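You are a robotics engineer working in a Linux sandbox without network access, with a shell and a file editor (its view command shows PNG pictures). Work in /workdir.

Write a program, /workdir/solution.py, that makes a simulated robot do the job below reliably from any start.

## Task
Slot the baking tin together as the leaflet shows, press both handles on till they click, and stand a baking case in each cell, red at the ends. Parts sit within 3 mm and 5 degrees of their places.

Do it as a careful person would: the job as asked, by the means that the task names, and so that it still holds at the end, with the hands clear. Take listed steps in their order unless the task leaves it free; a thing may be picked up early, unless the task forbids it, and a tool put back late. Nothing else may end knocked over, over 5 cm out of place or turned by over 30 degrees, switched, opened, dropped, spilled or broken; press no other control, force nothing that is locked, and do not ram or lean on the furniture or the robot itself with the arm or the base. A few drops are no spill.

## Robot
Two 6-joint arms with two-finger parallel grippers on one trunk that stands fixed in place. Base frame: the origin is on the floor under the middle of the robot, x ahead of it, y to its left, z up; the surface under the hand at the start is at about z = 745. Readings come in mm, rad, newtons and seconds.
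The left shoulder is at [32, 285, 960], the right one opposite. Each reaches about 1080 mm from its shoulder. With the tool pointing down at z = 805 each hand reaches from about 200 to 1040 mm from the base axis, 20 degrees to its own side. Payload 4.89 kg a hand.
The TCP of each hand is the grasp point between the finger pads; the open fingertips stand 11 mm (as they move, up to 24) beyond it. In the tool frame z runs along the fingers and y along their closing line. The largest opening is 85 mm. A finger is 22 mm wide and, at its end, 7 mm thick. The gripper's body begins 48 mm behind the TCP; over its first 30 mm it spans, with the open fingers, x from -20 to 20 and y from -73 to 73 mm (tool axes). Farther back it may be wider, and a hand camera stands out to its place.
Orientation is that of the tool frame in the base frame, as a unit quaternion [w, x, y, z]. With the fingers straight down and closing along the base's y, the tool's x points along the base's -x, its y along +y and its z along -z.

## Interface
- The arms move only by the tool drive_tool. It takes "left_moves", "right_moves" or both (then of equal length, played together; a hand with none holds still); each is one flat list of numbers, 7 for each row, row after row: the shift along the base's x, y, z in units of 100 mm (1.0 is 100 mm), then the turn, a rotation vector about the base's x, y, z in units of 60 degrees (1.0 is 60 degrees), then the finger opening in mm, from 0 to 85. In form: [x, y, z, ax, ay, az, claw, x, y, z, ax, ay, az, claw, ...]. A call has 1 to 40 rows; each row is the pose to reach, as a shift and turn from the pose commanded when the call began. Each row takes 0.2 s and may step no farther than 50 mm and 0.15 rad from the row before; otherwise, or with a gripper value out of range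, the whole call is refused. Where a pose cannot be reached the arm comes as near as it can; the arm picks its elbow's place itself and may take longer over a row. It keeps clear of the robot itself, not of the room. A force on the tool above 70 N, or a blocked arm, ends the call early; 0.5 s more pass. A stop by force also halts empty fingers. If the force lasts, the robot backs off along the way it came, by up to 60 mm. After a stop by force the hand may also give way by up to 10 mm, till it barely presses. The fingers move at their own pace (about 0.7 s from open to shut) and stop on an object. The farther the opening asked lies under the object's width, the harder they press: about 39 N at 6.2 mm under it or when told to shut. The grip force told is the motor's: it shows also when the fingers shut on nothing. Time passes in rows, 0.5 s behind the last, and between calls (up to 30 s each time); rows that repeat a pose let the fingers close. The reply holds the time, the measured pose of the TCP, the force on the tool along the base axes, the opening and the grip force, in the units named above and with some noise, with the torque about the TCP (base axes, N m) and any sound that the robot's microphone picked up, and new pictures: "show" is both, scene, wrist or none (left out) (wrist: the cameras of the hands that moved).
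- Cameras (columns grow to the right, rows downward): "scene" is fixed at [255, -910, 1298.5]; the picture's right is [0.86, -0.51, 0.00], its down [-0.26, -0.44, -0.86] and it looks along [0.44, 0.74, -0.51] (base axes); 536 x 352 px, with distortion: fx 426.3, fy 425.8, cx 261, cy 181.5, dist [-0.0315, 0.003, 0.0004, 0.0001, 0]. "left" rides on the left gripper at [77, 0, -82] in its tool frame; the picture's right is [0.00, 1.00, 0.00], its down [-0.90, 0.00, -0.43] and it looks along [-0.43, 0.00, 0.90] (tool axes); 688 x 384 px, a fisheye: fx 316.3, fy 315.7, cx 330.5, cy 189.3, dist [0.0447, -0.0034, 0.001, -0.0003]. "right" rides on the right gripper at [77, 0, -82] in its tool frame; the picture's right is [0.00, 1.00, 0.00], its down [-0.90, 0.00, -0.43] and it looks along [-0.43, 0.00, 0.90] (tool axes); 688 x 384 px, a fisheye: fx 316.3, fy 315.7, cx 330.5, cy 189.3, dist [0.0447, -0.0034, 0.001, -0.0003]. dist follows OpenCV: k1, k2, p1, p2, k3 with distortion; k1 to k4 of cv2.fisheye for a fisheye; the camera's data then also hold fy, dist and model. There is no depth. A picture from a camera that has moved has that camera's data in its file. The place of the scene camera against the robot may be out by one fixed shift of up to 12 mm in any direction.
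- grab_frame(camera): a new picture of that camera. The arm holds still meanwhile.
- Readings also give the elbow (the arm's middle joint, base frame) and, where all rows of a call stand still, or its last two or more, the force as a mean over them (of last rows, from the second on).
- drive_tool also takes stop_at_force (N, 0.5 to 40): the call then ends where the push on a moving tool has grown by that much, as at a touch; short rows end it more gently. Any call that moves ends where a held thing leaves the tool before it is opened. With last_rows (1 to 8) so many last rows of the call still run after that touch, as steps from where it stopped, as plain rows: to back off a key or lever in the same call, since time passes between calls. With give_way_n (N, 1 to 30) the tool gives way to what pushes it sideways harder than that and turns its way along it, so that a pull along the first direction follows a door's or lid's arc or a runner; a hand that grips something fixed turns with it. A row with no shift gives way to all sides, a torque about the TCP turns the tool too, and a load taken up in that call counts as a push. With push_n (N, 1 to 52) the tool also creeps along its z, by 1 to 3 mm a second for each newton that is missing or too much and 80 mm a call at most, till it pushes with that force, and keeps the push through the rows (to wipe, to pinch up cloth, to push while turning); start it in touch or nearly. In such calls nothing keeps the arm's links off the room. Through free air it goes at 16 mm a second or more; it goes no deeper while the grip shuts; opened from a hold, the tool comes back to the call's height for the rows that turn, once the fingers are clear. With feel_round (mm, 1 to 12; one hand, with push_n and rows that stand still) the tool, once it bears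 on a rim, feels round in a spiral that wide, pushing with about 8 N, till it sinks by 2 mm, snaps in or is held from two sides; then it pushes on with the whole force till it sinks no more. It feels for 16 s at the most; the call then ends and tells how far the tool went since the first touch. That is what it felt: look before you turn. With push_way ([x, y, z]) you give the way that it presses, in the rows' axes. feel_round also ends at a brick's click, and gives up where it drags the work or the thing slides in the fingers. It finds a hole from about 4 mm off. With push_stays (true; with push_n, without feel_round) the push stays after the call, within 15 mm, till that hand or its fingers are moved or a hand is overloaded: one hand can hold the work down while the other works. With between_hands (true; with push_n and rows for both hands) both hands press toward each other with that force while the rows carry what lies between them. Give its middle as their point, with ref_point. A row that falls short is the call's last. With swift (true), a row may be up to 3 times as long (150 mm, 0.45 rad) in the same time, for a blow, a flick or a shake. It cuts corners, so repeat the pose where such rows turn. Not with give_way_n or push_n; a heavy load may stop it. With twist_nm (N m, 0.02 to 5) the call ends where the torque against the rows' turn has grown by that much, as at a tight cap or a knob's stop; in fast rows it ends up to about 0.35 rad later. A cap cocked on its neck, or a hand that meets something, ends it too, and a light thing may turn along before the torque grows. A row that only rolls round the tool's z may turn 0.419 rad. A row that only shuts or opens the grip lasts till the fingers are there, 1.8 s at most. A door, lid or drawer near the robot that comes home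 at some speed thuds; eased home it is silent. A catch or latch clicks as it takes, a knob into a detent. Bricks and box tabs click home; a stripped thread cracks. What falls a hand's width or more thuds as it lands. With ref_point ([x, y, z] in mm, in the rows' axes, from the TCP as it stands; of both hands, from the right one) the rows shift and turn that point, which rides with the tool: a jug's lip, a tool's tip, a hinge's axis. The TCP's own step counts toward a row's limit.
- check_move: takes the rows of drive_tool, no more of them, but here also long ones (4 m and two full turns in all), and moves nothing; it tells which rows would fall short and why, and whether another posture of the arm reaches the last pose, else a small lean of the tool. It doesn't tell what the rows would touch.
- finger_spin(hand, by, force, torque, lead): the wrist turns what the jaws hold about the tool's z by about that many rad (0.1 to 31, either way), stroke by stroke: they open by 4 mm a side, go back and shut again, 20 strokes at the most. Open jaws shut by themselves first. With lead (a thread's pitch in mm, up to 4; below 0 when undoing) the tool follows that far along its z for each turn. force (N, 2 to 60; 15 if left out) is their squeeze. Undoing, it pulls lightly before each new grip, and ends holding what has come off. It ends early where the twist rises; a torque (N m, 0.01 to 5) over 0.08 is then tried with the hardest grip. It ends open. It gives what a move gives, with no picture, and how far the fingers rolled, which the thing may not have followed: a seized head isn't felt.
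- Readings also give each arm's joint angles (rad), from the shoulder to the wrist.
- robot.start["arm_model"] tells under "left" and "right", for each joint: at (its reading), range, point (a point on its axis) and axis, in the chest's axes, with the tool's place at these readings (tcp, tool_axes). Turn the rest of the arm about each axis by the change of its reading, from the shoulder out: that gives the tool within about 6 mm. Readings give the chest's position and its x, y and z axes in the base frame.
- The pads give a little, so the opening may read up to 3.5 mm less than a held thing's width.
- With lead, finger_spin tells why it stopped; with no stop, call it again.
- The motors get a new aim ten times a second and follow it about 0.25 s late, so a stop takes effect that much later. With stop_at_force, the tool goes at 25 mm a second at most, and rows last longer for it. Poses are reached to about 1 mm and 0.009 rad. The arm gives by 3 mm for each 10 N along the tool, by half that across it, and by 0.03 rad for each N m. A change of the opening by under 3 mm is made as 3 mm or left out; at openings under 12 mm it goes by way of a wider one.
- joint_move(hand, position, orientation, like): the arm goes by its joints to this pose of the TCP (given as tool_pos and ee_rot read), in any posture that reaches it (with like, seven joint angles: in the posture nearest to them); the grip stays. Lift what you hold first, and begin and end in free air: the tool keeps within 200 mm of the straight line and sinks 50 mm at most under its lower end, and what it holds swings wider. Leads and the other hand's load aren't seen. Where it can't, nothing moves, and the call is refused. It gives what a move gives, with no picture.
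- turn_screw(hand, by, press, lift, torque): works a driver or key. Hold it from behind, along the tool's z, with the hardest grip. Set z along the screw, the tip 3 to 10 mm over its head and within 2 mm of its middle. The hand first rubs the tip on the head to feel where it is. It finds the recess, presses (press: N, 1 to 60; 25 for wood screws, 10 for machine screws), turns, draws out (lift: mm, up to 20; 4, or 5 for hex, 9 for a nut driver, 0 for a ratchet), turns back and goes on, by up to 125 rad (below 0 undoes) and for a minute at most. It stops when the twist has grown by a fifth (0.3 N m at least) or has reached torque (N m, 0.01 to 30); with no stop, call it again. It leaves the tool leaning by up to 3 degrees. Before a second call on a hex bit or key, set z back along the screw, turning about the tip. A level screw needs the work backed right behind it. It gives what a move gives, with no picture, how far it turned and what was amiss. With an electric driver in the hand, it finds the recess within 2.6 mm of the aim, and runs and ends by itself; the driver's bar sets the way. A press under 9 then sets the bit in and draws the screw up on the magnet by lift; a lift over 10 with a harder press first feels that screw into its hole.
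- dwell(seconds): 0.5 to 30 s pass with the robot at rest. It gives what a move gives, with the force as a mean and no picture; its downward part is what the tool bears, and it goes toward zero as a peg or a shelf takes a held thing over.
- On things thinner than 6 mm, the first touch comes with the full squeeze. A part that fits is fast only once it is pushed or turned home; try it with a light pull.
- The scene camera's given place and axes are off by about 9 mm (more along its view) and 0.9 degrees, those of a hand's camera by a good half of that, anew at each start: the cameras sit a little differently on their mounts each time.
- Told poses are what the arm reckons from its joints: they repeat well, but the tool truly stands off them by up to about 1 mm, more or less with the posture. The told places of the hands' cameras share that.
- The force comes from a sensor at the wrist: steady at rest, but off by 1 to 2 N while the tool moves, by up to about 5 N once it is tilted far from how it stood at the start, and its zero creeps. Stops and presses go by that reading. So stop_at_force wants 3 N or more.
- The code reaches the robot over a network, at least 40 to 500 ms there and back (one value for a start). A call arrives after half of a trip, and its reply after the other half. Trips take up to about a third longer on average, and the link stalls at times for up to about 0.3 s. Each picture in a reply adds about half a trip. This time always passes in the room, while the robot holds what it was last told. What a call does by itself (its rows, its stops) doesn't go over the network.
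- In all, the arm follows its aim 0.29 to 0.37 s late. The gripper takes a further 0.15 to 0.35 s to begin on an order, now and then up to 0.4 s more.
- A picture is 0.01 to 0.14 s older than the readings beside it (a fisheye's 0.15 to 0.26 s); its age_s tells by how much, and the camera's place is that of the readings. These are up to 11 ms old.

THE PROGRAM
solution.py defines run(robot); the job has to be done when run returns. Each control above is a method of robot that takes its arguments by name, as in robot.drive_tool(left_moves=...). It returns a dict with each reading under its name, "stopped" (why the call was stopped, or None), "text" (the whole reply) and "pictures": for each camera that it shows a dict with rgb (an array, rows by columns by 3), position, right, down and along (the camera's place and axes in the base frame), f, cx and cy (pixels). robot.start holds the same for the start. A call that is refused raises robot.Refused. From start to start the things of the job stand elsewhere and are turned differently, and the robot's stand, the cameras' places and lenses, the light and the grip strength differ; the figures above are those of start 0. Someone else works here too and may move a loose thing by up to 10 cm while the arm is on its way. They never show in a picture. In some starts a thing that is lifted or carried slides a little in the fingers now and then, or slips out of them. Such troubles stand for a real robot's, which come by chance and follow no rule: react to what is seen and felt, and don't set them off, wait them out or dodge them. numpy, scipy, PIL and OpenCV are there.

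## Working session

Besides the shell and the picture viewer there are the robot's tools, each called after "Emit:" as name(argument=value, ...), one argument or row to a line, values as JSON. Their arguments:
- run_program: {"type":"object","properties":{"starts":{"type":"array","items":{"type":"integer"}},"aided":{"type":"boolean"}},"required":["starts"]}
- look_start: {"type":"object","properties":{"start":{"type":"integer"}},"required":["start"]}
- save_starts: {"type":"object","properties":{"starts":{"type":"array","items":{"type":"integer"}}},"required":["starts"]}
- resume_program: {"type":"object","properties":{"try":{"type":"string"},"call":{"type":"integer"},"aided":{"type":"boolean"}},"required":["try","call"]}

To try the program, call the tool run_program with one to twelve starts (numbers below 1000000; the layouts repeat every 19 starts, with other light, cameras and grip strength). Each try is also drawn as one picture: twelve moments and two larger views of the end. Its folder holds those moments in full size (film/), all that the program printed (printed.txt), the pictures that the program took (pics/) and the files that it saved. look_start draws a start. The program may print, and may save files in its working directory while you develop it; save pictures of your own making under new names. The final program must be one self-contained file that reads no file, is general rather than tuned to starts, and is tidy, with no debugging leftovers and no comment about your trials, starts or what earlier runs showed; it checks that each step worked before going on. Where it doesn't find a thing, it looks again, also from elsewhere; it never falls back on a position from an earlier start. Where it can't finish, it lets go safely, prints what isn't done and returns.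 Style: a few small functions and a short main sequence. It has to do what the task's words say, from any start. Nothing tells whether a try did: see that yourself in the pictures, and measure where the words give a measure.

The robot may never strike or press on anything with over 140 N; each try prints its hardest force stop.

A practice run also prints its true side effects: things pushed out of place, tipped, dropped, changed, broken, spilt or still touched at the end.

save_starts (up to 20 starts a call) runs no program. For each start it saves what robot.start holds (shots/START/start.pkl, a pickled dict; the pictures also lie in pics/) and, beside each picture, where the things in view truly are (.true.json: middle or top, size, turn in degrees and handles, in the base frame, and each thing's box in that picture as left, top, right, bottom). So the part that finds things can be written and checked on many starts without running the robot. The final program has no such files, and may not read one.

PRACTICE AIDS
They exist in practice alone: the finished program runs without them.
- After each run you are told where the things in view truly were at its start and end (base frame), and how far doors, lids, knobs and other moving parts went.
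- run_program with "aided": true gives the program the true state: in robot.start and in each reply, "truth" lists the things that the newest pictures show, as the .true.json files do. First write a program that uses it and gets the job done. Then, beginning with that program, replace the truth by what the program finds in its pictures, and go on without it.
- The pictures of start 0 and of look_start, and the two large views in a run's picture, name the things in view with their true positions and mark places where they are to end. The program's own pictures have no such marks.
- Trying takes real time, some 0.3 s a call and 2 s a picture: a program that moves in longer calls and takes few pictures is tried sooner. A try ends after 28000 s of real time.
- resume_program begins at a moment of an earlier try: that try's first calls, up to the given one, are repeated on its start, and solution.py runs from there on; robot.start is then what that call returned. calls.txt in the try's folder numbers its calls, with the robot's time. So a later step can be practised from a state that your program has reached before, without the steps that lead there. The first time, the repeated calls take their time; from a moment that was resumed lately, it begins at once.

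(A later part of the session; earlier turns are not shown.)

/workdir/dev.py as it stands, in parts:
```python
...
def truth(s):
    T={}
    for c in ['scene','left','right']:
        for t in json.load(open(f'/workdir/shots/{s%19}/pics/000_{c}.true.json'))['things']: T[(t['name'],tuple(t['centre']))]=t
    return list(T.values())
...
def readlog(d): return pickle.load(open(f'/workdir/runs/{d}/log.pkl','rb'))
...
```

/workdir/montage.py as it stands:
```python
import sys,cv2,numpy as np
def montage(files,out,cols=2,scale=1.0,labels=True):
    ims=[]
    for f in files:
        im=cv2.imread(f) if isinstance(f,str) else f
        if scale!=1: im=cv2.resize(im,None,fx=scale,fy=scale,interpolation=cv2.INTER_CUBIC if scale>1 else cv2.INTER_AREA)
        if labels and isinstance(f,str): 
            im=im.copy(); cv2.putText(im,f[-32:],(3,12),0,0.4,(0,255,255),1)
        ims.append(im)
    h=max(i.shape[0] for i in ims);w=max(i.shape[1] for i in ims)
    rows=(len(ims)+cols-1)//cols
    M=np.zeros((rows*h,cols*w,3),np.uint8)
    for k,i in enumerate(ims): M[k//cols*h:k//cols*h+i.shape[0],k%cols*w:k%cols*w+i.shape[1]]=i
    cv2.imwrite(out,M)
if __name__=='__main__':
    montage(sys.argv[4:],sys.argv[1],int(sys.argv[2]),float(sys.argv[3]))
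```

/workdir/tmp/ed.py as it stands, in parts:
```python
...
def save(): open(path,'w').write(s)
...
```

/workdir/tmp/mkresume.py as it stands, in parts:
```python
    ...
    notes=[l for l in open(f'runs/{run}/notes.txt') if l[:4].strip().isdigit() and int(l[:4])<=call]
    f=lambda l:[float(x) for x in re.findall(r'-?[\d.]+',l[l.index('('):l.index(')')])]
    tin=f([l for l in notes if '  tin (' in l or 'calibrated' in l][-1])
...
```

Emit:
run_program(
  starts=[0,9,12,16,17,18,8,14],
  aided=true,
)

```text
start 0: the program ran to its end; ended at 682 s after 206 calls; force stops 0; side effects: none; picture: runs/017_start0/film.png
truly, at the start (base frame, mm): tin base middle [687.0, -166.0, 773.0], turned -92.0 degrees; long tin wall middle [743.0, 145.0, 777.0], turned -90.0 degrees; long tin wall middle [821.0, 145.0, 777.0], turned -90.0 degrees; short tin wall middle [548.0, 145.0, 777.0], turned -90.0 degrees; short tin wall middle [626.0, 145.0, 777.0], turned -90.0 degrees; long divider middle [782.0, 145.0, 777.0], turned -90.0 degrees; short divider middle [587.0, 145.0, 777.0], turned -90.0 degrees; short divider middle [665.0, 145.0, 777.0], turned -90.0 degrees; short divider middle [704.0, 145.0, 777.0], turned -90.0 degrees; red baking case middle [554.0, -354.0, 783.0], turned 13.0 degrees; red baking case middle [653.0, -460.0, 783.0], turned 74.0 degrees; cream baking case middle [566.0, -470.0, 783.0], turned -85.0 degrees; cream baking case middle [641.0, -383.0, 783.0], turned -91.0 degrees; cream baking case middle [647.0, -553.0, 783.0], turned -88.0 degrees; cream baking case middle [713.0, -374.0, 783.0], turned -161.0 degrees; red baking case middle [569.0, -555.0, 783.0], turned -91.0 degrees
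truly, at the end (base frame, mm): tin base middle [687.0, -166.0, 773.0], turned -92.0 degrees; long tin wall middle [762.0, 141.0, 791.0], turned -90.0 degrees; long tin wall middle [805.0, 146.0, 777.0], turned -90.0 degrees; short tin wall middle [532.0, 145.0, 777.0], turned -90.0 degrees; short tin wall middle [608.0, 145.0, 777.0], turned -90.0 degrees; long divider middle [765.0, 145.0, 777.0], turned -90.0 degrees; short divider middle [569.0, 145.0, 777.0], turned -90.0 degrees; short divider middle [647.0, 145.0, 777.0], turned -90.0 degrees; short divider middle [686.0, 145.0, 777.0], turned -90.0 degrees; red baking case middle [554.0, -354.0, 783.0], turned 13.0 degrees; red baking case middle [653.0, -460.0, 783.0], turned 74.0 degrees; cream baking case middle [566.0, -470.0, 783.0], turned -85.0 degrees; cream baking case middle [641.0, -383.0, 783.0], turned -91.0 degrees; cream baking case middle [647.0, -553.0, 783.0], turned -88.0 degrees; cream baking case middle [713.0, -374.0, 783.0], turned -161.0 degrees; red baking case middle [569.0, -555.0, 783.0], turned -91.0 degrees
the long wall slipped out of the fingers
the fingers missed the long wall
something is in the way of the fingers at the long wall
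something is in the way of the fingers at the long wall
something is in the way of the fingers at the long wall
something is in the way of the fingers at the long wall
something is in the way of the fingers at the long wall
something is in the way of the fingers at the long wall
something is in the way of the fingers at the long wall
something is in the way of the fingers at the long wall
something is in the way of the fingers at the long wall
something is in the way of the fingers at the long wall
the long wall could not be put in
Not done: long wall, long wall, short wall, short wall, long divider, short divider, short divider, short divider, handle, handle, cream baking case, cream baking case, cream baking case, cream baking case, red baking case, red baking case, red baking case, red baking case
calls 206 real 968 cpu 237

start 9: the program ran to its end; ended at 1200 s after 524 calls; force stops 0; side effects: none; picture: runs/017_start9/film.png
truly, at the start (base frame, mm): tin base middle [565.0, -4.0, 773.0], turned -92.0 degrees; long tin wall middle [646.0, 318.0, 777.0], turned -96.0 degrees; long tin wall middle [724.0, 310.0, 777.0], turned -96.0 degrees; short tin wall middle [452.0, 338.0, 777.0], turned -96.0 degrees; short tin wall middle [530.0, 330.0, 777.0], turned -96.0 degrees; long divider middle [685.0, 314.0, 777.0], turned -96.0 degrees; short divider middle [491.0, 334.0, 777.0], turned -96.0 degrees; short divider middle [568.0, 326.0, 777.0], turned -96.0 degrees; short divider middle [607.0, 322.0, 777.0], turned -96.0 degrees; red baking case middle [430.0, -205.0, 783.0], turned 77.0 degrees; red baking case middle [555.0, -294.0, 783.0], turned 8.0 degrees; cream baking case middle [426.0, -318.0, 783.0], turned 179.0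 degrees; cream baking case middle [543.0, -220.0, 783.0], turned -93.0 degrees; cream baking case middle [552.0, -368.0, 783.0], turned 171.0 degrees; cream baking case middle [623.0, -248.0, 783.0], turned -84.0 degrees; red baking case middle [431.0, -405.0, 783.0], turned -152.0 degrees
truly, at the end (base frame, mm): tin base middle [566.0, -4.0, 773.0], turned -92.0 degrees; long tin wall middle [628.0, -6.0, 771.0], turned -92.0 degrees; long tin wall middle [504.0, 0.0, 771.0], turned -92.0 degrees; short tin wall middle [570.0, 116.0, 771.0], turned 177.0 degrees; short tin wall middle [560.0, -123.0, 771.0], turned 177.0 degrees; long divider middle [566.0, -3.0, 771.0], turned -92.0 degrees; short divider middle [568.0, 55.0, 771.0], turned 178.0 degrees; short divider middle [566.0, -3.0, 771.0], turned 177.0 degrees; short divider middle [563.0, -61.0, 771.0], turned 178.0 degrees; red baking case middle [538.0, 85.0, 777.0], turned 177.0 degrees; red baking case middle [530.0, -88.0, 777.0], turned 87.0 degrees; cream baking case middle [536.0, 25.0, 777.0], turned -92.0 degrees; cream baking case middle [534.0, -31.0, 777.0], turned -3.0 degrees; cream baking case middle [596.0, -33.0, 777.0], turned -93.0 degrees; cream baking case middle [599.0, 24.0, 777.0], turned -3.0 degrees; red baking case middle [594.0, -92.0, 777.0], turned -93.0 degrees
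the handle slipped out of the fingers
The tin is assembled and filled.
calls 524 real 1957 cpu 147

start 12: the program ran to its end; ended at 1213 s after 504 calls; force stops 0; side effects: none; picture: runs/017_start12/film.png
truly, at the start (base frame, mm): tin base middle [635.0, 47.0, 773.0], turned -84.0 degrees; long tin wall middle [695.0, 357.0, 777.0], turned -86.0 degrees; long tin wall middle [773.0, 363.0, 777.0], turned -86.0 degrees; short tin wall middle [501.0, 342.0, 777.0], turned -86.0 degrees; short tin wall middle [578.0, 348.0, 777.0], turned -86.0 degrees; long divider middle [734.0, 360.0, 777.0], turned -86.0 degrees; short divider middle [540.0, 345.0, 777.0], turned -86.0 degrees; short divider middle [617.0, 351.0, 777.0], turned -86.0 degrees; short divider middle [656.0, 354.0, 777.0], turned -86.0 degrees; red baking case middle [515.0, -170.0, 783.0], turned -93.0 degrees; red baking case middle [576.0, -252.0, 783.0], turned 180.0 degrees; cream baking case middle [515.0, -255.0, 783.0], turned -87.0 degrees; cream baking case middle [603.0, -143.0, 783.0], turned -113.0 degrees; cream baking case middle [608.0, -326.0, 783.0], turned -172.0 degrees; cream baking case middle [677.0, -185.0, 783.0], turned -87.0 degrees; red baking case middle [532.0, -351.0, 783.0], turned -176.0 degrees
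truly, at the end (base frame, mm): tin base middle [635.0, 47.0, 773.0], turned -84.0 degrees; long tin wall middle [573.0, 41.0, 771.0], turned -84.0 degrees; long tin wall middle [697.0, 54.0, 771.0], turned -84.0 degrees; short tin wall middle [647.0, -72.0, 771.0], turned 6.0 degrees; short tin wall middle [623.0, 167.0, 771.0], turned 6.0 degrees; long divider middle [635.0, 47.0, 771.0], turned -84.0 degrees; short divider middle [641.0, -10.0, 771.0], turned 6.0 degrees; short divider middle [635.0, 48.0, 771.0], turned 6.0 degrees; short divider middle [629.0, 105.0, 771.0], turned 6.0 degrees; red baking case middle [594.0, 130.0, 777.0], turned -174.0 degrees; red baking case middle [658.0, 136.0, 777.0], turned 96.0 degrees; cream baking case middle [601.0, 74.0, 777.0], turned -174.0 degrees; cream baking case middle [670.0, 22.0, 777.0], turned -175.0 degrees; cream baking case middle [664.0, 79.0, 777.0], turned 96.0 degrees; cream baking case middle [606.0, 15.0, 777.0], turned -175.0 degrees; red baking case middle [613.0, -42.0, 777.0], turned 96.0 degrees
The tin is assembled and filled.
calls 504 real 1909 cpu 156

start 16: the program ran to its end; ended at 1230 s after 518 calls; force stops 0; side effects: none; picture: runs/017_start16/film.png
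truly, at the start (base frame, mm): tin base middle [601.0, -12.0, 773.0], turned 10.0 degrees; long tin wall middle [696.0, 306.0, 777.0], turned -97.0 degrees; long tin wall middle [773.0, 296.0, 777.0], turned -97.0 degrees; short tin wall middle [502.0, 331.0, 777.0], turned -97.0 degrees; short tin wall middle [580.0, 321.0, 777.0], turned -97.0 degrees; long divider middle [734.0, 301.0, 777.0], turned -97.0 degrees; short divider middle [541.0, 326.0, 777.0], turned -97.0 degrees; short divider middle [618.0, 316.0, 777.0], turned -97.0 degrees; short divider middle [657.0, 311.0, 777.0], turned -97.0 degrees; red baking case middle [510.0, -193.0, 783.0], turned 37.0 degrees; red baking case middle [593.0, -305.0, 783.0], turned -90.0 degrees; cream baking case middle [515.0, -305.0, 783.0], turned -87.0 degrees; cream baking case middle [593.0, -220.0, 783.0], turned -93.0 degrees; cream baking case middle [593.0, -390.0, 783.0], turned -90.0 degrees; cream baking case middle [660.0, -256.0, 783.0], turned -5.0 degrees; red baking case middle [515.0, -390.0, 783.0], turned -93.0 degrees
truly, at the end (base frame, mm): tin base middle [601.0, -12.0, 773.0], turned 10.0 degrees; long tin wall middle [613.0, -73.0, 771.0], turned -169.0 degrees; long tin wall middle [591.0, 49.0, 771.0], turned -170.0 degrees; short tin wall middle [484.0, -34.0, 771.0], turned 100.0 degrees; long divider middle [602.0, -12.0, 771.0], turned -169.0 degrees; short divider middle [659.0, -1.0, 771.0], turned 101.0 degrees; short divider middle [602.0, -12.0, 771.0], turned 100.0 degrees; short divider middle [545.0, -23.0, 771.0], turned 101.0 degrees; red baking case middle [694.0, -28.0, 777.0], turned 10.0 degrees; red baking case middle [522.0, -60.0, 777.0], turned -79.0 degrees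; cream baking case middle [624.0, 24.0, 777.0], turned -79.0 degrees; cream baking case middle [567.0, 14.0, 777.0], turned -80.0 degrees; cream baking case middle [579.0, -49.0, 777.0], turned -79.0 degrees; cream baking case middle [637.0, -38.0, 777.0], turned 10.0 degrees; red baking case middle [511.0, 3.0, 777.0], turned -79.0 degrees; red baking case middle [681.0, 34.0, 777.0], turned -171.0 degrees
The tin is assembled and filled.
calls 518 real 2007 cpu 153

start 17: the program ran to its end; ended at 4791 s after 1305 calls; force stops 0; side effects: none; picture: runs/017_start17/film.png
truly, at the start (base frame, mm): tin base middle [533.0, -7.0, 773.0], turned 174.0 degrees; long tin wall middle [593.0, 280.0, 777.0], turned -95.0 degrees; long tin wall middle [671.0, 273.0, 777.0], turned -95.0 degrees; short tin wall middle [399.0, 299.0, 777.0], turned -95.0 degrees; short tin wall middle [477.0, 291.0, 777.0], turned -95.0 degrees; long divider middle [632.0, 277.0, 777.0], turned -95.0 degrees; short divider middle [438.0, 295.0, 777.0], turned -95.0 degrees; short divider middle [516.0, 288.0, 777.0], turned -95.0 degrees; short divider middle [554.0, 284.0, 777.0], turned -95.0 degrees; red baking case middle [415.0, -220.0, 783.0], turned -93.0 degrees; red baking case middle [493.0, -305.0, 783.0], turned -90.0 degrees; cream baking case middle [401.0, -291.0, 783.0], turned -135.0 degrees; cream baking case middle [493.0, -220.0, 783.0], turned -93.0 degrees; cream baking case middle [493.0, -390.0, 783.0], turned -90.0 degrees; cream baking case middle [597.0, -181.0, 783.0], turned 83.0 degrees; red baking case middle [400.0, -392.0, 783.0], turned -102.0 degrees
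truly, at the end (base frame, mm): tin base middle [533.0, -7.0, 773.0], turned 174.0 degrees; long tin wall middle [527.0, -68.0, 771.0], turned 174.0 degrees; long tin wall middle [539.0, 55.0, 771.0], turned 174.0 degrees; short tin wall middle [653.0, -19.0, 771.0], turned -96.0 degrees; short tin wall middle [414.0, 6.0, 771.0], turned -96.0 degrees; long divider middle [533.0, -7.0, 771.0], turned 174.0 degrees; short divider middle [591.0, -13.0, 771.0], turned -96.0 degrees; short divider middle [533.0, -7.0, 771.0], turned -96.0 degrees; short divider middle [475.0, -1.0, 771.0], turned -96.0 degrees; red baking case middle [450.0, 34.0, 777.0], turned -96.0 degrees; red baking case middle [443.0, -29.0, 777.0], turned -96.0 degrees; cream baking case middle [558.0, -41.0, 777.0], turned -96.0 degrees; cream baking case middle [508.0, 28.0, 777.0], turned -96.0 degrees; cream baking case middle [501.0, -35.0, 777.0], turned -95.0 degrees; cream baking case middle [565.0, 22.0, 777.0], turned 84.0 degrees; red baking case middle [616.0, -47.0, 777.0], turned -96.0 degrees
no red baking case was found
no red baking case was found
no red baking case was found
no red baking case was found
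no red baking case was found
no red baking case was found
no red baking case was found
no red baking case was found
no red baking case was found
no red baking case was found
no red baking case was found
no red baking case was found
the red baking case could not be put in
Not done: red baking case
calls 1305 real 7547 cpu 2689

start 18: the program ran to its end; ended at 1229 s after 504 calls; force stops 0; side effects: none; picture: runs/017_start18/film.png
truly, at the start (base frame, mm): tin base middle [596.0, -101.0, 773.0], turned -15.0 degrees; long tin wall middle [695.0, 203.0, 777.0], turned -85.0 degrees; long tin wall middle [773.0, 211.0, 777.0], turned -85.0 degrees; short tin wall middle [501.0, 185.0, 777.0], turned -85.0 degrees; short tin wall middle [578.0, 192.0, 777.0], turned -85.0 degrees; long divider middle [734.0, 207.0, 777.0], turned -85.0 degrees; short divider middle [540.0, 188.0, 777.0], turned -85.0 degrees; short divider middle [617.0, 196.0, 777.0], turned -85.0 degrees; short divider middle [656.0, 199.0, 777.0], turned -85.0 degrees; red baking case middle [515.0, -313.0, 783.0], turned -93.0 degrees; red baking case middle [593.0, -398.0, 783.0], turned -90.0 degrees; cream baking case middle [515.0, -398.0, 783.0], turned -87.0 degrees; cream baking case middle [593.0, -313.0, 783.0], turned -93.0 degrees; cream baking case middle [593.0, -483.0, 783.0], turned -90.0 degrees; cream baking case middle [677.0, -329.0, 783.0], turned -87.0 degrees; red baking case middle [502.0, -473.0, 783.0], turned 51.0 degrees
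truly, at the end (base frame, mm): tin base middle [596.0, -101.0, 773.0], turned -15.0 degrees; long tin wall middle [612.0, -42.0, 771.0], turned -16.0 degrees; long tin wall middle [579.0, -161.0, 771.0], turned -15.0 degrees; short tin wall middle [480.0, -69.0, 771.0], turned 75.0 degrees; short tin wall middle [712.0, -133.0, 771.0], turned 75.0 degrees; long divider middle [596.0, -101.0, 771.0], turned -15.0 degrees; short divider middle [540.0, -86.0, 771.0], turned 75.0 degrees; short divider middle [596.0, -101.0, 771.0], turned 74.0 degrees; short divider middle [652.0, -117.0, 771.0], turned 74.0 degrees; red baking case middle [671.0, -155.0, 777.0], turned -105.0 degrees; red baking case middle [688.0, -94.0, 777.0], turned -105.0 degrees; cream baking case middle [616.0, -139.0, 777.0], turned -15.0 degrees; cream baking case middle [576.0, -63.0, 777.0], turned -105.0 degrees; cream baking case middle [633.0, -78.0, 777.0], turned -105.0 degrees; cream baking case middle [560.0, -124.0, 777.0], turned -105.0 degrees; red baking case middle [521.0, -47.0, 777.0], turned 75.0 degrees
The tin is assembled and filled.
calls 504 real 2011 cpu 151

start 8: the program ran to its end; ended at 1336 s after 534 calls; force stops 0; side effects: none; picture: runs/017_start8/film.png
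truly, at the start (base frame, mm): tin base middle [616.0, 1.0, 773.0], turned -91.0 degrees; long tin wall middle [644.0, 300.0, 777.0], turned -89.0 degrees; long tin wall middle [722.0, 302.0, 777.0], turned -89.0 degrees; short tin wall middle [449.0, 296.0, 777.0], turned -89.0 degrees; short tin wall middle [527.0, 297.0, 777.0], turned -89.0 degrees; long divider middle [683.0, 301.0, 777.0], turned -89.0 degrees; short divider middle [488.0, 296.0, 777.0], turned -89.0 degrees; short divider middle [566.0, 298.0, 777.0], turned -89.0 degrees; short divider middle [605.0, 299.0, 777.0], turned -89.0 degrees; red baking case middle [483.0, -129.0, 767.0], turned 165.0 degrees; red baking case middle [546.0, -287.0, 783.0], turned 77.0 degrees; cream baking case middle [429.0, -304.0, 783.0], turned -64.0 degrees; cream baking case middle [544.0, -215.0, 783.0], turned -93.0 degrees; cream baking case middle [544.0, -385.0, 783.0], turned -90.0 degrees; cream baking case middle [639.0, -202.0, 783.0], turned -136.0 degrees; red baking case middle [466.0, -385.0, 783.0], turned -93.0 degrees
truly, at the end (base frame, mm): tin base middle [616.0, 1.0, 773.0], turned -91.0 degrees; long tin wall middle [554.0, 2.0, 771.0], turned 89.0 degrees; long tin wall middle [678.0, 0.0, 771.0], turned 89.0 degrees; short tin wall middle [613.0, -119.0, 771.0], turned -1.0 degrees; short tin wall middle [618.0, 121.0, 771.0], turned -1.0 degrees; long divider middle [616.0, 1.0, 771.0], turned 89.0 degrees; short divider middle [616.0, 1.0, 771.0], turned -1.0 degrees; short divider middle [615.0, -57.0, 771.0], turned -1.0 degrees; short divider middle [617.0, 59.0, 771.0], turned -1.0 degrees; red baking case middle [583.0, -86.0, 777.0], turned -91.0 degrees; red baking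 case middle [650.0, 88.0, 777.0], turned 179.0 degrees; cream baking case middle [584.0, -27.0, 777.0], turned -1.0 degrees; cream baking case middle [649.0, 30.0, 777.0], turned -91.0 degrees; cream baking case middle [648.0, -28.0, 777.0], turned -1.0 degrees; cream baking case middle [585.0, 31.0, 777.0], turned -1.0 degrees; red baking case middle [586.0, 88.0, 777.0], turned 0.0 degrees
the fingers missed the handle
The tin is assembled and filled.
calls 534 real 2118 cpu 189

start 14: the program ran to its end; ended at 1573 s after 538 calls; force stops 0; side effects: none; picture: runs/017_start14/film.png
truly, at the start (base frame, mm): tin base middle [685.0, -115.0, 773.0], turned -19.0 degrees; long tin wall middle [744.0, 195.0, 777.0], turned -90.0 degrees; long tin wall middle [822.0, 195.0, 777.0], turned -90.0 degrees; short tin wall middle [549.0, 195.0, 777.0], turned -90.0 degrees; short tin wall middle [627.0, 195.0, 777.0], turned -90.0 degrees; long divider middle [783.0, 195.0, 777.0], turned -90.0 degrees; short divider middle [588.0, 195.0, 777.0], turned -90.0 degrees; short divider middle [666.0, 195.0, 777.0], turned -90.0 degrees; short divider middle [705.0, 195.0, 777.0], turned -90.0 degrees; red baking case middle [530.0, -328.0, 783.0], turned 150.0 degrees; red baking case middle [643.0, -405.0, 783.0], turned -90.0 degrees; cream baking case middle [583.0, -410.0, 783.0], turned -89.0 degrees; cream baking case middle [607.0, -291.0, 783.0], turned -74.0 degrees; cream baking case middle [643.0, -490.0, 783.0], turned -90.0 degrees; cream baking case middle [727.0, -335.0, 783.0], turned -87.0 degrees; red baking case middle [565.0, -490.0, 783.0], turned -93.0 degrees
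truly, at the end (base frame, mm): tin base middle [685.0, -115.0, 773.0], turned -19.0 degrees; long tin wall middle [705.0, -57.0, 771.0], turned -19.0 degrees; long tin wall middle [665.0, -174.0, 771.0], turned -19.0 degrees; short tin wall middle [799.0, -154.0, 771.0], turned 71.0 degrees; long divider middle [685.0, -116.0, 771.0], turned -19.0 degrees; short divider middle [630.0, -97.0, 771.0], turned 71.0 degrees; short divider middle [740.0, -135.0, 771.0], turned -109.0 degrees; short divider middle [685.0, -116.0, 771.0], turned -109.0 degrees; red baking case middle [757.0, -174.0, 777.0], turned 161.0 degrees; red baking case middle [614.0, -57.0, 777.0], turned -109.0 degrees; cream baking case middle [702.0, -155.0, 777.0], turned -109.0 degrees; cream baking case middle [668.0, -75.0, 777.0], turned -108.0 degrees; cream baking case middle [723.0, -94.0, 777.0], turned -108.0 degrees; cream baking case middle [648.0, -136.0, 777.0], turned -109.0 degrees; red baking case middle [593.0, -117.0, 777.0], turned -109.0 degrees; red baking case middle [778.0, -114.0, 777.0], turned -19.0 degrees
the fingers missed the handle
The tin is assembled and filled.
calls 538 real 2276 cpu 183
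```

```bash
cd /workdir
cat runs/017_start0/notes.txt | cut -c1-190 | head -70; grep -n "red baking case \[" runs/017_start17/notes.txt | head -5; grep seen runs/017_start17/notes.txt | sed -n 9,60p | cut -c1-150
```

```text
 20 calibrated left (687.3 -165.7 744.4 y88.3 l0.0) 0.18 [0.67 0.71 0.61 0.73]
 40 calibrated right (686.8 -165.6 744.9 y-91.7 l0.0) 0.16 [0.74 0.73 0.72 0.7 ]
 64   seen long wall (743.0 146.3 756.6 y-89.9 l0.0) 0.76
 64   seen long divider (783.6 146.2 752.6 y90.0 l0.0) 0.78
 64   seen short divider (665.2 145.4 756.8 y-89.8 l0.0) 0.77
 64   seen short divider (703.9 146.3 757.3 y90.4 l0.0) 0.73
 64   seen long wall (822.2 146.4 753.0 y90.0 l0.0) 0.73
 64   seen short wall (626.5 145.9 756.5 y-89.7 l0.0) 0.63
 64   seen short wall (548.2 145.5 755.2 y90.0 l0.0) 0.66
 64   seen short divider (587.4 144.1 758.0 y90.1 l0.0) 0.59
 64   seen long wall (478.6 -81.2 744.2 y-89.9 l0.0) 0.53
 64   seen long wall (478.6 -264.9 744.9 y90.1 l0.0) 0.56
 64   seen short wall (729.6 -472.7 759.0 y152.8 l0.0) 0.57
 64 rack (684.0 147.0 754.6 y0.4 l0.0) 8
 64 long wall [  0. -62.   4.] 147.8
 70   close long wall (743.4 145.6 755.0 y-89.9 l0.0) 0.63
 70   cost 4.49 left 13.21
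 72   pick (743.4 145.6 754.6 y-89.9 l0.0) again (743.5 145.2 754.6 y-89.9 l0.0) 0.77 top [-0.    0.   47.95] -90
 76   grip 0.56 2.8 34.3 [-0.6, -0.3, 2.4]
 78 TROUBLE the long wall slipped out of the fingers [726.5  95.2 879.8]
 78 long wall [  0. -62.   4.] 203.5
 86   trail (744.1 136.3 756.4 y-90.3 l7.9) 0.42
 86   trail (731.9 83.9 826.8 y-64.1 l0.3) 0.09
 86   fallen (741.0 138.2 770.5 y90.1 l72.0) [761.91 138.26 777.28] 0.88 0.97 55.75
 86   fallen (821.7 144.8 797.9 y90.1 l154.3) [831.27 144.92 778.12] 0.71 0.89 116.03
 86   fallen (798.2 139.1 756.8 y-89.0 l111.9) [777.78 139.29 748.62] 0.5 0.98 67.66
 86   fallen (657.6 123.2 734.2 y90.2 l76.6) [679.   123.25 739.29] 0.44 0.38 55.04
 86   cost 68.84 left 2.0
 88   pick (741.0 138.2 770.5 y90.1 l72.0) again (741.2 137.8 770.5 y90.5 l72.0) 0.57 side [-12.74  13.21  26.54] -90
 92   grip -1.33 6.0 37.0 [1.2, -0.1, 6.4]
 93 TROUBLE the fingers missed the long wall [763.7 125.2 793.3]
 93 long wall [  0. -62.   4.] 270.1
102   trail (711.3 87.6 837.2 y-80.5 l0.3) 0.11
102   trail (768.1 128.4 758.5 y90.1 l72.0) 0.44
102   fallen (815.5 145.8 755.2 y-89.8 l13.5) [810.34 145.62 776.63] 0.77 0.97 48.82
102   fallen (762.0 140.6 810.8 y90.4 l174.0) [764.22 141.24 788.93] 0.53 0.82 3.91
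102   fallen (809.6 145.1 804.1 y90.4 l172.9) [806.95 145.48 782.28] 0.44 0.77 45.45
102   fallen (909.8 42.0 850.0 y2.5 l94.0) [909.95  20.06 848.5 ] 0.41 0.93 189.06
102   cost 1312.63 left -6.6
104 TROUBLE something is in the way of the fingers at the long wall [764.7 140.8 836.8]
104 long wall [  0. -62.   4.] 328.9
113   trail (766.7 145.4 761.9 y90.2 l72.0) 0.44
113   trail (761.7 140.3 811.6 y90.4 l174.7) 0.55
113   fallen (814.8 146.0 755.4 y-89.7 l13.0) [809.84 145.85 776.84] 0.77 0.96 45.85
113   fallen (761.7 138.5 811.7 y-89.6 l174.6) [763.71 139.1  789.84] 0.52 0.8 2.2
113   fallen (824.1 124.0 758.1 y-90.1 l108.7) [803.23 123.89 751.06] 0.44 0.67 42.7
113   fallen (760.8 121.9 757.1 y90.2 l99.2) [782.56 122.02 753.59] 0.44 0.58 26.57
113   cost 1313.02 left -6.61
115 TROUBLE something is in the way of the fingers at the long wall [763.6 139.2 836.9]
115 long wall [  0. -62.   4.] 387.1
124   trail (761.7 141.2 812.2 y90.3 l174.7) 0.58
124   cost 1316.6 left -6.9
126 TROUBLE something is in the way of the fingers at the long wall [764.  140.9 836.8]
126 long wall [  0. -62.   4.] 419.0
135   trail (761.8 140.6 811.4 y-89.7 l174.6) 0.54
135   trail (762.0 142.4 809.1 y90.2 l174.7) 0.55
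135   cost 1313.84 left -6.44
137 TROUBLE something is in the way of the fingers at the long wall [764.1 142.2 836.8]
137 long wall [  0. -62.   4.] 452.4
146   trail (762.0 139.1 808.8 y90.3 l174.7) 0.57
146   cost 1314.04 left -6.48
148 TROUBLE something is in the way of the fingers at the long wall [764.3 139.1 836.7]
148 long wall [  0. -62.   4.] 484.6
157   trail (761.7 143.0 812.9 y90.2 l174.7) 0.55
157   trail (762.1 140.9 808.2 y90.2 l174.7) 0.55
157   fallen (815.0 145.2 755.8 y90.1 l13.3) [809.92 145.33 777.19] 0.78 0.96 46.32
157   fallen (761.9 140.5 810.5 y90.3 l174.5) [763.92 141.18 788.6 ] 0.56 0.82 2.05
157   fallen (809.7 144.9 803.6 y-89.5 l172.7) [806.93 145.22 781.8 ] 0.44 0.78 43.34
157   fallen (762.7 143.2 761.9 y90.5 l5.5) [761.04 141.85 783.85] 0.3 0.79 4.03
157   cost 1311.84 left -6.44
166:400 red baking case [-87. -31.   4.] 1058.5
175:421 red baking case [-87.  31.   4.] 1109.6
184:442 red baking case [ 87. -31.   4.] 1159.6
193:463 red baking case [87. 31.  4.] 1211.8
195:511 red baking case [87. 31.  4.] 1347.3
266   seen red baking case (493.3 -305.6 755.1 y-0.7 l0.0) 0.78
266   seen red baking case (400.3 -392.5 755.7 y167.4 l0.0) 0.82
266   seen cream baking case (492.9 -390.8 755.0 y-90.2 l1.8) 0.72
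266   seen red baking case (415.1 -220.6 754.9 y177.4 l0.0) 0.75
266   seen handle (665.0 -403.4 762.4 y-12.8 l90.0) 0.82
266   seen handle (620.5 -350.2 756.0 y180.0 l0.0) 0.76
266   seen cream baking case (493.1 -220.6 756.0 y-4.2 l0.0) 0.7
266   seen cream baking case (400.9 -291.7 755.8 y136.1 l0.0) 0.69
266   seen cream baking case (596.9 -181.6 752.3 y-9.3 l0.0) 0.65
266   seen handle (663.0 -414.3 743.7 y168.1 l13.0) 0.54
```

View /workdir/runs/017_start17/film.png

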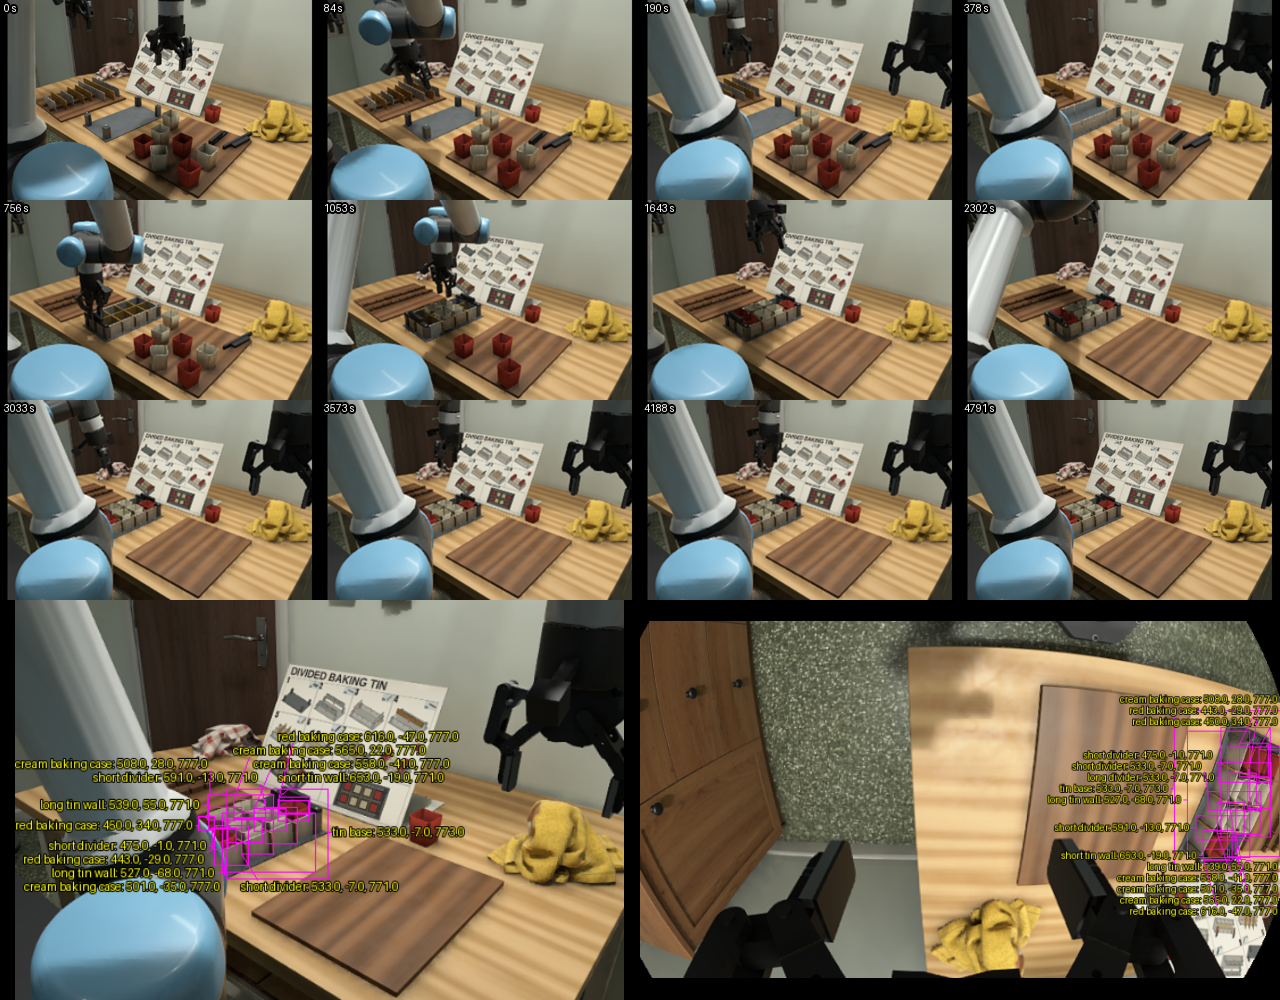

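```bash
cd /workdir; grep -n "def truth" -A12 dev.py; ls shots | tr '\n' ' '; cat > tmp/m2.py <<'E'
exec(open('/workdir/dev.py').read())
for s in range(19):
    T=truth(s)
    P=[x for x in T if 'wall' in x['name'] or 'divider' in x['name']]
    c=np.mean([x['centre'][:2] for x in P],0)
    C=[x for x in T if 'case' in x['name'] or 'handle' in x['name']]
    print(s,len(P),c.round(),len(C),sorted((round(x['centre'][0]-c[0]),round(x['centre'][1]),x['name'][0]) for x in C)[-3:],sorted((round(x['centre'][0]-c[0])) for x in C)[0])
L=readlog('017_start17')
seen={}
for n,kw,r in L[200:300]:
    for t in r.get('truth') or []:
        if 'red' in t['name']: seen[tuple(np.round(t.get('centre') or t.get('middle')))]=t['name']
print(seen)
E
python3 tmp/m2.py
```

```text
28:def truth(s):
29-    T={}
30-    for c in ['scene','left','right']:
31-        for t in json.load(open(f'/workdir/shots/{s%19}/pics/000_{c}.true.json'))['things']: T[(t['name'],tuple(t['centre']))]=t
32-    return list(T.values())
33-def toldpose(p):
34-    T=shift(*p['position']); T[:3,:3]=Rotation.from_matrix(np.c_[p['right'],p['down'],p['along']]).as_matrix(); return T
35-def logviews(log,tag,h,cam=None,white=(-.04,0)):
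36-    return [View(P[h],toolpose(r,h),CAM if cam is None else cam,r[h+'_finger_gap'],white) for t,P,r in log if t==tag and h in P]
37-def readlog(d): return pickle.load(open(f'/workdir/runs/{d}/log.pkl','rb'))
38-def pics(L):
39-    "list of (call index, side, picture, last reading)"
40-    out=[]; last=L[0][2]
0 1 10 11 12 13 14 15 16 17 18 19 2 20 21 22 23 24 25 26 27 28 29 3 30 31 32 33 34 35 36 37 4 5 6 7 8 9 0 8 [684. 145.] 7 [(-38, -553, 'c'), (-32, -460, 'r'), (28, -374, 'c')] -130
1 8 [536. 295.] 7 [(-43, -305, 'r'), (-43, -195, 'c'), (54, -235, 'c')] -135
2 8 [634. 195.] 7 [(-20, -506, 'c'), (8, -411, 'r'), (50, -343, 'c')] -152
3 8 [536. 345.] 7 [(-42, -255, 'r'), (-42, -170, 'c'), (28, -181, 'c')] -150
4 8 [636. 295.] 7 [(-42, -220, 'c'), (-36, -300, 'r'), (42, -235, 'c')] -140
5 8 [536. 245.] 7 [(-42, -270, 'c'), (-38, -428, 'c'), (42, -285, 'c')] -122
6 8 [586. 295.] 7 [(-44, -320, 'r'), (-40, -405, 'c'), (38, -246, 'c')] -122
7 8 [536. 310.] 7 [(-28, -162, 'c'), (8, -289, 'r'), (53, -208, 'c')] -171
8 8 [586. 299.] 7 [(-42, -215, 'c'), (-40, -287, 'r'), (54, -202, 'c')] -156
9 8 [588. 324.] 7 [(-36, -368, 'c'), (-33, -294, 'r'), (35, -248, 'c')] -162
10 8 [584. 195.] 7 [(-54, -483, 'c'), (-42, -405, 'r'), (38, -314, 'c')] -146
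11 8 [484. 195.] 7 [(-54, -502, 'c'), (-42, -320, 'c'), (42, -263, 'c')] -154
12 8 [637. 352.] 7 [(-34, -143, 'c'), (-29, -326, 'c'), (40, -185, 'c')] -122
13 8 [684. 245.] 7 [(-42, -270, 'c'), (-30, -464, 'c'), (58, -279, 'c')] -124
14 8 [686. 195.] 7 [(-42, -490, 'c'), (-42, -405, 'r'), (42, -335, 'c')] -156
15 8 [686. 295.] 7 [(-42, -305, 'r'), (-28, -369, 'c'), (42, -235, 'c')] -158
16 8 [638. 314.] 7 [(-45, -305, 'r'), (-45, -220, 'c'), (22, -256, 'c')] -128
17 8 [535. 286.] 7 [(-42, -305, 'r'), (-42, -220, 'c'), (62, -181, 'c')] -135
18 8 [637. 198.] 7 [(-44, -398, 'r'), (-44, -313, 'c'), (40, -329, 'c')] -135
{(np.float64(415.0), np.float64(-220.0), np.float64(783.0)): 'red baking case', (np.float64(493.0), np.float64(-305.0), np.float64(783.0)): 'red baking case', (np.float64(400.0), np.float64(-392.0), np.float64(783.0)): 'red baking case'}
```

```bash
cd /workdir; cat > tmp/m2.py <<'E'
exec(open('/workdir/dev.py').read())
import glob,re
for f in sorted(glob.glob('runs/0*/notes.txt')):
    s=int(f.split('start')[1].split('/')[0])
    P=[x for x in truth(s) if 'wall' in x['name'] or 'divider' in x['name']]
    c=np.mean([x['centre'][:2] for x in P],0)
    out=set()
    for l in open(f):
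        if '  close' in l and ('case' in l or 'handle' in l) and float(l.split()[-1])>0.5:
            v=[float(x) for x in re.findall(r'-?[\d.]+',l[l.index('('):l.index(')')])]
            if v[0]-c[0]>70: out.add((l.split()[2][0],round((v[0]-c[0])/5)*5,round(v[1]/10)*10))
    if out: print(f,sorted(out))
E
python3 tmp/m2.py; grep seen runs/017_start17/notes.txt | sed -n 19,40p | cut -c1-150
```

```text
runs/009_start11/notes.txt [('h', 85, -500), ('h', 85, -450)]
runs/009_start14/notes.txt [('h', 85, -450), ('h', 115, -500), ('r', 125, -360)]
runs/009_start3/notes.txt [('h', 85, -300), ('h', 115, -370), ('r', 150, -210)]
runs/009_start6/notes.txt [('h', 85, -360), ('h', 125, -410)]
runs/009_start7/notes.txt [('h', 85, -400), ('h', 140, -340)]
runs/010_start1/notes.txt [('c', 205, -120), ('c', 205, -70), ('c', 240, -100), ('c', 285, -140), ('c', 285, -90), ('c', 295, -110), ('h', 85, -410), ('h', 85, -350), ('r', 135, -200), ('r', 140, -200)]
runs/010_start10/notes.txt [('c', 215, -160), ('c', 260, -210), ('c', 265, -160), ('h', 85, -500), ('h', 85, -450)]
runs/010_start14/notes.txt [('h', 85, -450), ('h', 115, -500)]
runs/010_start4/notes.txt [('c', 210, 0), ('c', 240, -40), ('c', 250, -30), ('h', 85, -410), ('h', 85, -350), ('r', 125, -240), ('r', 130, -240)]
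runs/010_start5/notes.txt [('h', 85, -460), ('h', 135, -380), ('h', 140, -380), ('r', 125, -290)]
runs/017_start12/notes.txt [('h', 85, -360), ('h', 85, -300), ('r', 175, -220)]
runs/017_start14/notes.txt [('h', 85, -450), ('h', 115, -500), ('r', 125, -360)]
runs/017_start16/notes.txt [('h', 80, -410), ('h', 165, -350), ('r', 135, -210)]
runs/017_start17/notes.txt [('h', 85, -350), ('h', 130, -400)]
runs/017_start18/notes.txt [('h', 85, -500), ('h', 85, -440), ('r', 145, -300)]
runs/017_start8/notes.txt [('h', 85, -400), ('h', 85, -340), ('r', 155, -250)]
runs/017_start9/notes.txt [('h', 80, -410), ('h', 80, -400), ('h', 80, -350), ('r', 115, -210)]
```

```bash
cd /workdir; cat > tmp/m3.py <<'E'
exec(open('/workdir/dev.py').read())
from PIL import Image
ims=[np.array(Image.open(f'shots/{s}/pics/000_scene.png').convert('RGB')) for s in range(19)]
ims=[cv2.resize(i[70:330,100:536],(384,229)) for i in ims]+[np.zeros((229,384,3),np.uint8)]
for k,i in enumerate(ims): cv2.putText(i,str(k),(5,20),0,0.7,(255,255,0),2)
Image.fromarray(np.vstack([np.hstack(ims[r*4:r*4+4]) for r in range(5)])).save('tmp/all19.png')
E
python3 tmp/m3.py
```

```text
(no output)
```

View /workdir/tmp/all19.png

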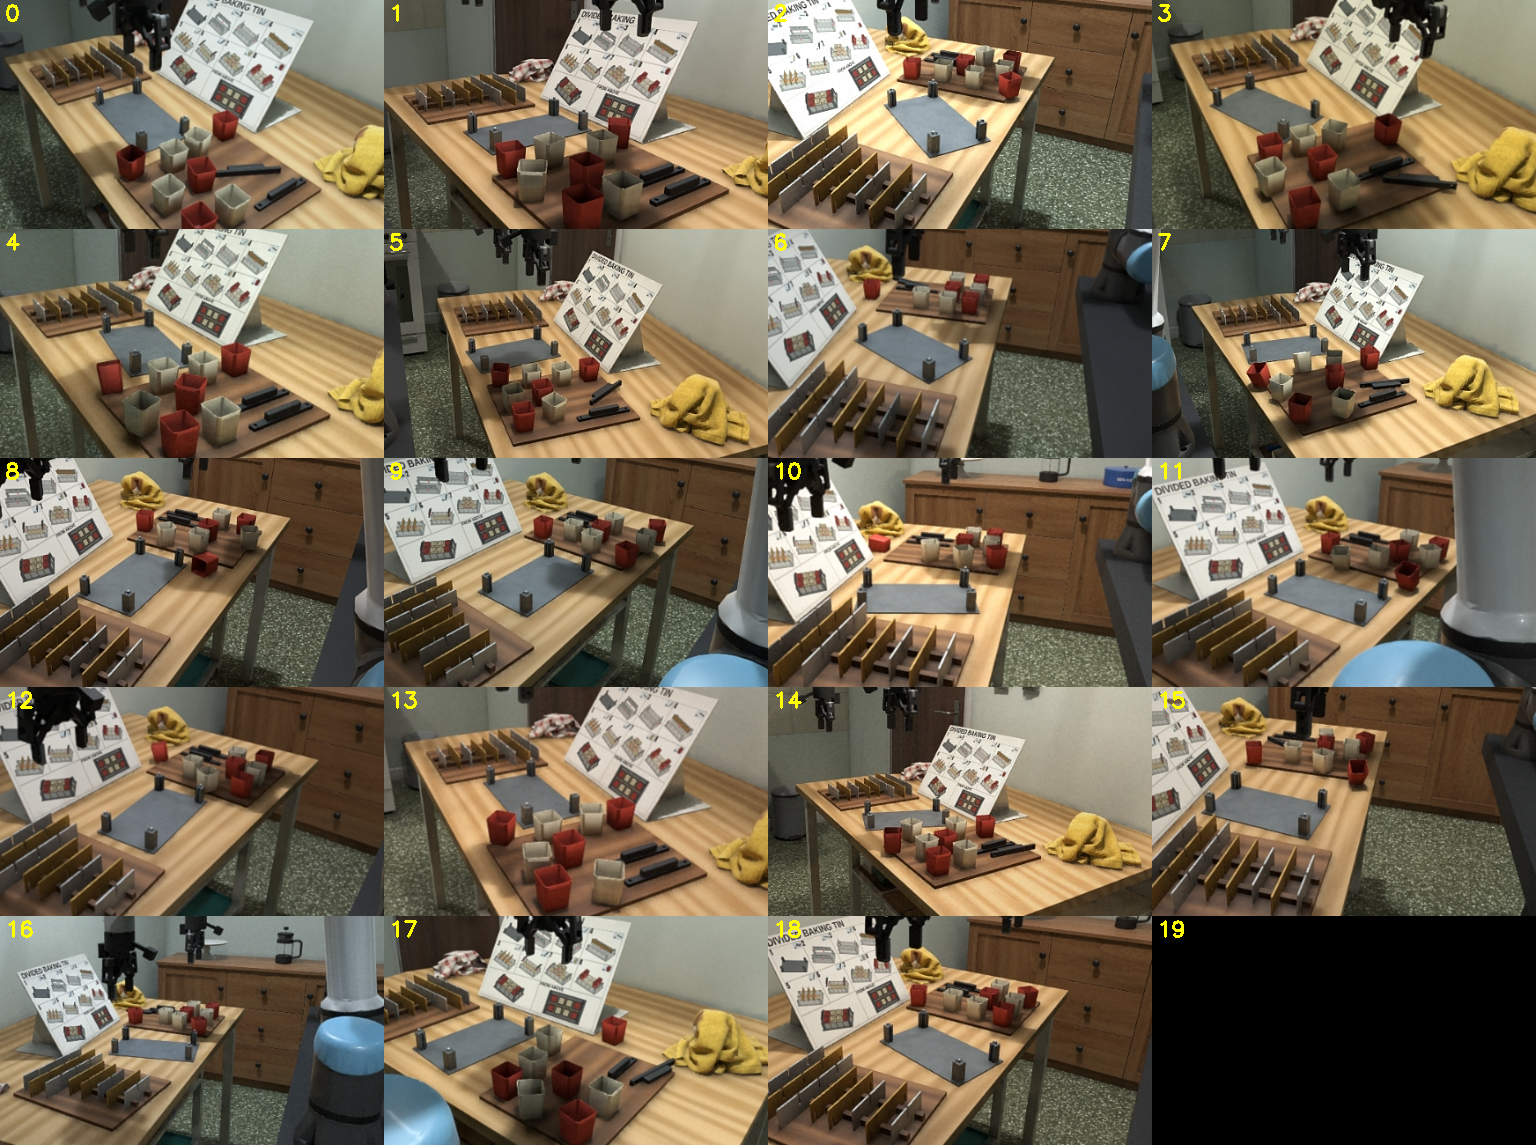

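```bash
cd /workdir; for f in runs/00[5689]*/notes.txt runs/010*/notes.txt runs/017*/notes.txt; do awk -v f=$f '/slipped out/{print f, $0; p=1; next} p&&/ pick /{print "      ->", substr($0,1,130); p=0}' $f; done | cut -c1-170
```

```text
runs/009_start4/notes.txt  73 TROUBLE the long wall slipped out of the fingers [599.6 -38.7 881.2]
      -> 101   pick (693.6 295.3 754.6 y-90.0 l0.0) again (693.5 295.5 754.6 y-90.0 l0.0) 0.88 top 90
runs/009_start5/notes.txt  72 TROUBLE the long wall slipped out of the fingers [671.2 244.6 846.4]
      -> 100   pick (672.0 245.5 754.0 y90.0 l0.0) again (672.3 245.8 754.0 y89.9 l0.0) 0.88 top 90
runs/009_start5/notes.txt 106 TROUBLE the long wall slipped out of the fingers [454.2  -4.3 881.3]
      -> 134   pick (593.3 245.1 754.9 y-90.0 l0.0) again (593.5 245.0 754.9 y-89.9 l0.0) 0.84 top -90
runs/009_start6/notes.txt 160 TROUBLE the long divider slipped out of the fingers [682.5 295.  856.3]
      -> 188   pick (682.4 294.7 755.0 y90.2 l0.0) again (682.4 295.1 755.0 y90.2 l0.0) 0.82 top -90
runs/010_start0/notes.txt  78 TROUBLE the long wall slipped out of the fingers [667.5 -74.6 880.3]
      ->  90   pick (680.4 -31.4 750.9 y-179.1 l82.0) again (680.5 -31.0 750.9 y-179.2 l82.0) 0.89 side [12.7  17.28 24.53] 1
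runs/010_start1/notes.txt 100 TROUBLE the long wall slipped out of the fingers [576.9  30.7 831.4]
      -> 111   pick (533.7 9.7 772.2 y-130.5 l91.7) again (534.1 10.5 772.2 y-130.5 l91.7) 0.79 side [-8.28 19.36 21.4 ] 50
runs/010_start1/notes.txt 224 TROUBLE the short wall slipped out of the fingers [400.6 301.1 856.2]
      -> 234   pick (402.0 301.2 755.0 y88.6 l0.0) again (400.6 301.4 755.0 y88.7 l0.0) 0.59 top [-31.     0.    47.95] 89
runs/010_start4/notes.txt 188 TROUBLE the long divider slipped out of the fingers [627.2  99.3 909.5]
      -> 198   pick (651.3 98.6 796.4 y25.1 l87.3) again (652.0 98.6 796.4 y25.1 l87.3) 0.8 side [45.68 19.39 22.96] 25
runs/017_start0/notes.txt  78 TROUBLE the long wall slipped out of the fingers [726.5  95.2 879.8]
      ->  88   pick (741.0 138.2 770.5 y90.1 l72.0) again (741.2 137.8 770.5 y90.5 l72.0) 0.57 side [-12.74  13.21  26.54] -90
runs/017_start9/notes.txt 277 TROUBLE the handle slipped out of the fingers [ 671.  -349.7  861. ]
      -> 287   pick (669.6 -356.1 754.5 y0.0 l0.0) again (669.2 -356.0 754.5 y0.0 l0.0) 0.65 top [-0.    0.   32.63] 0
```

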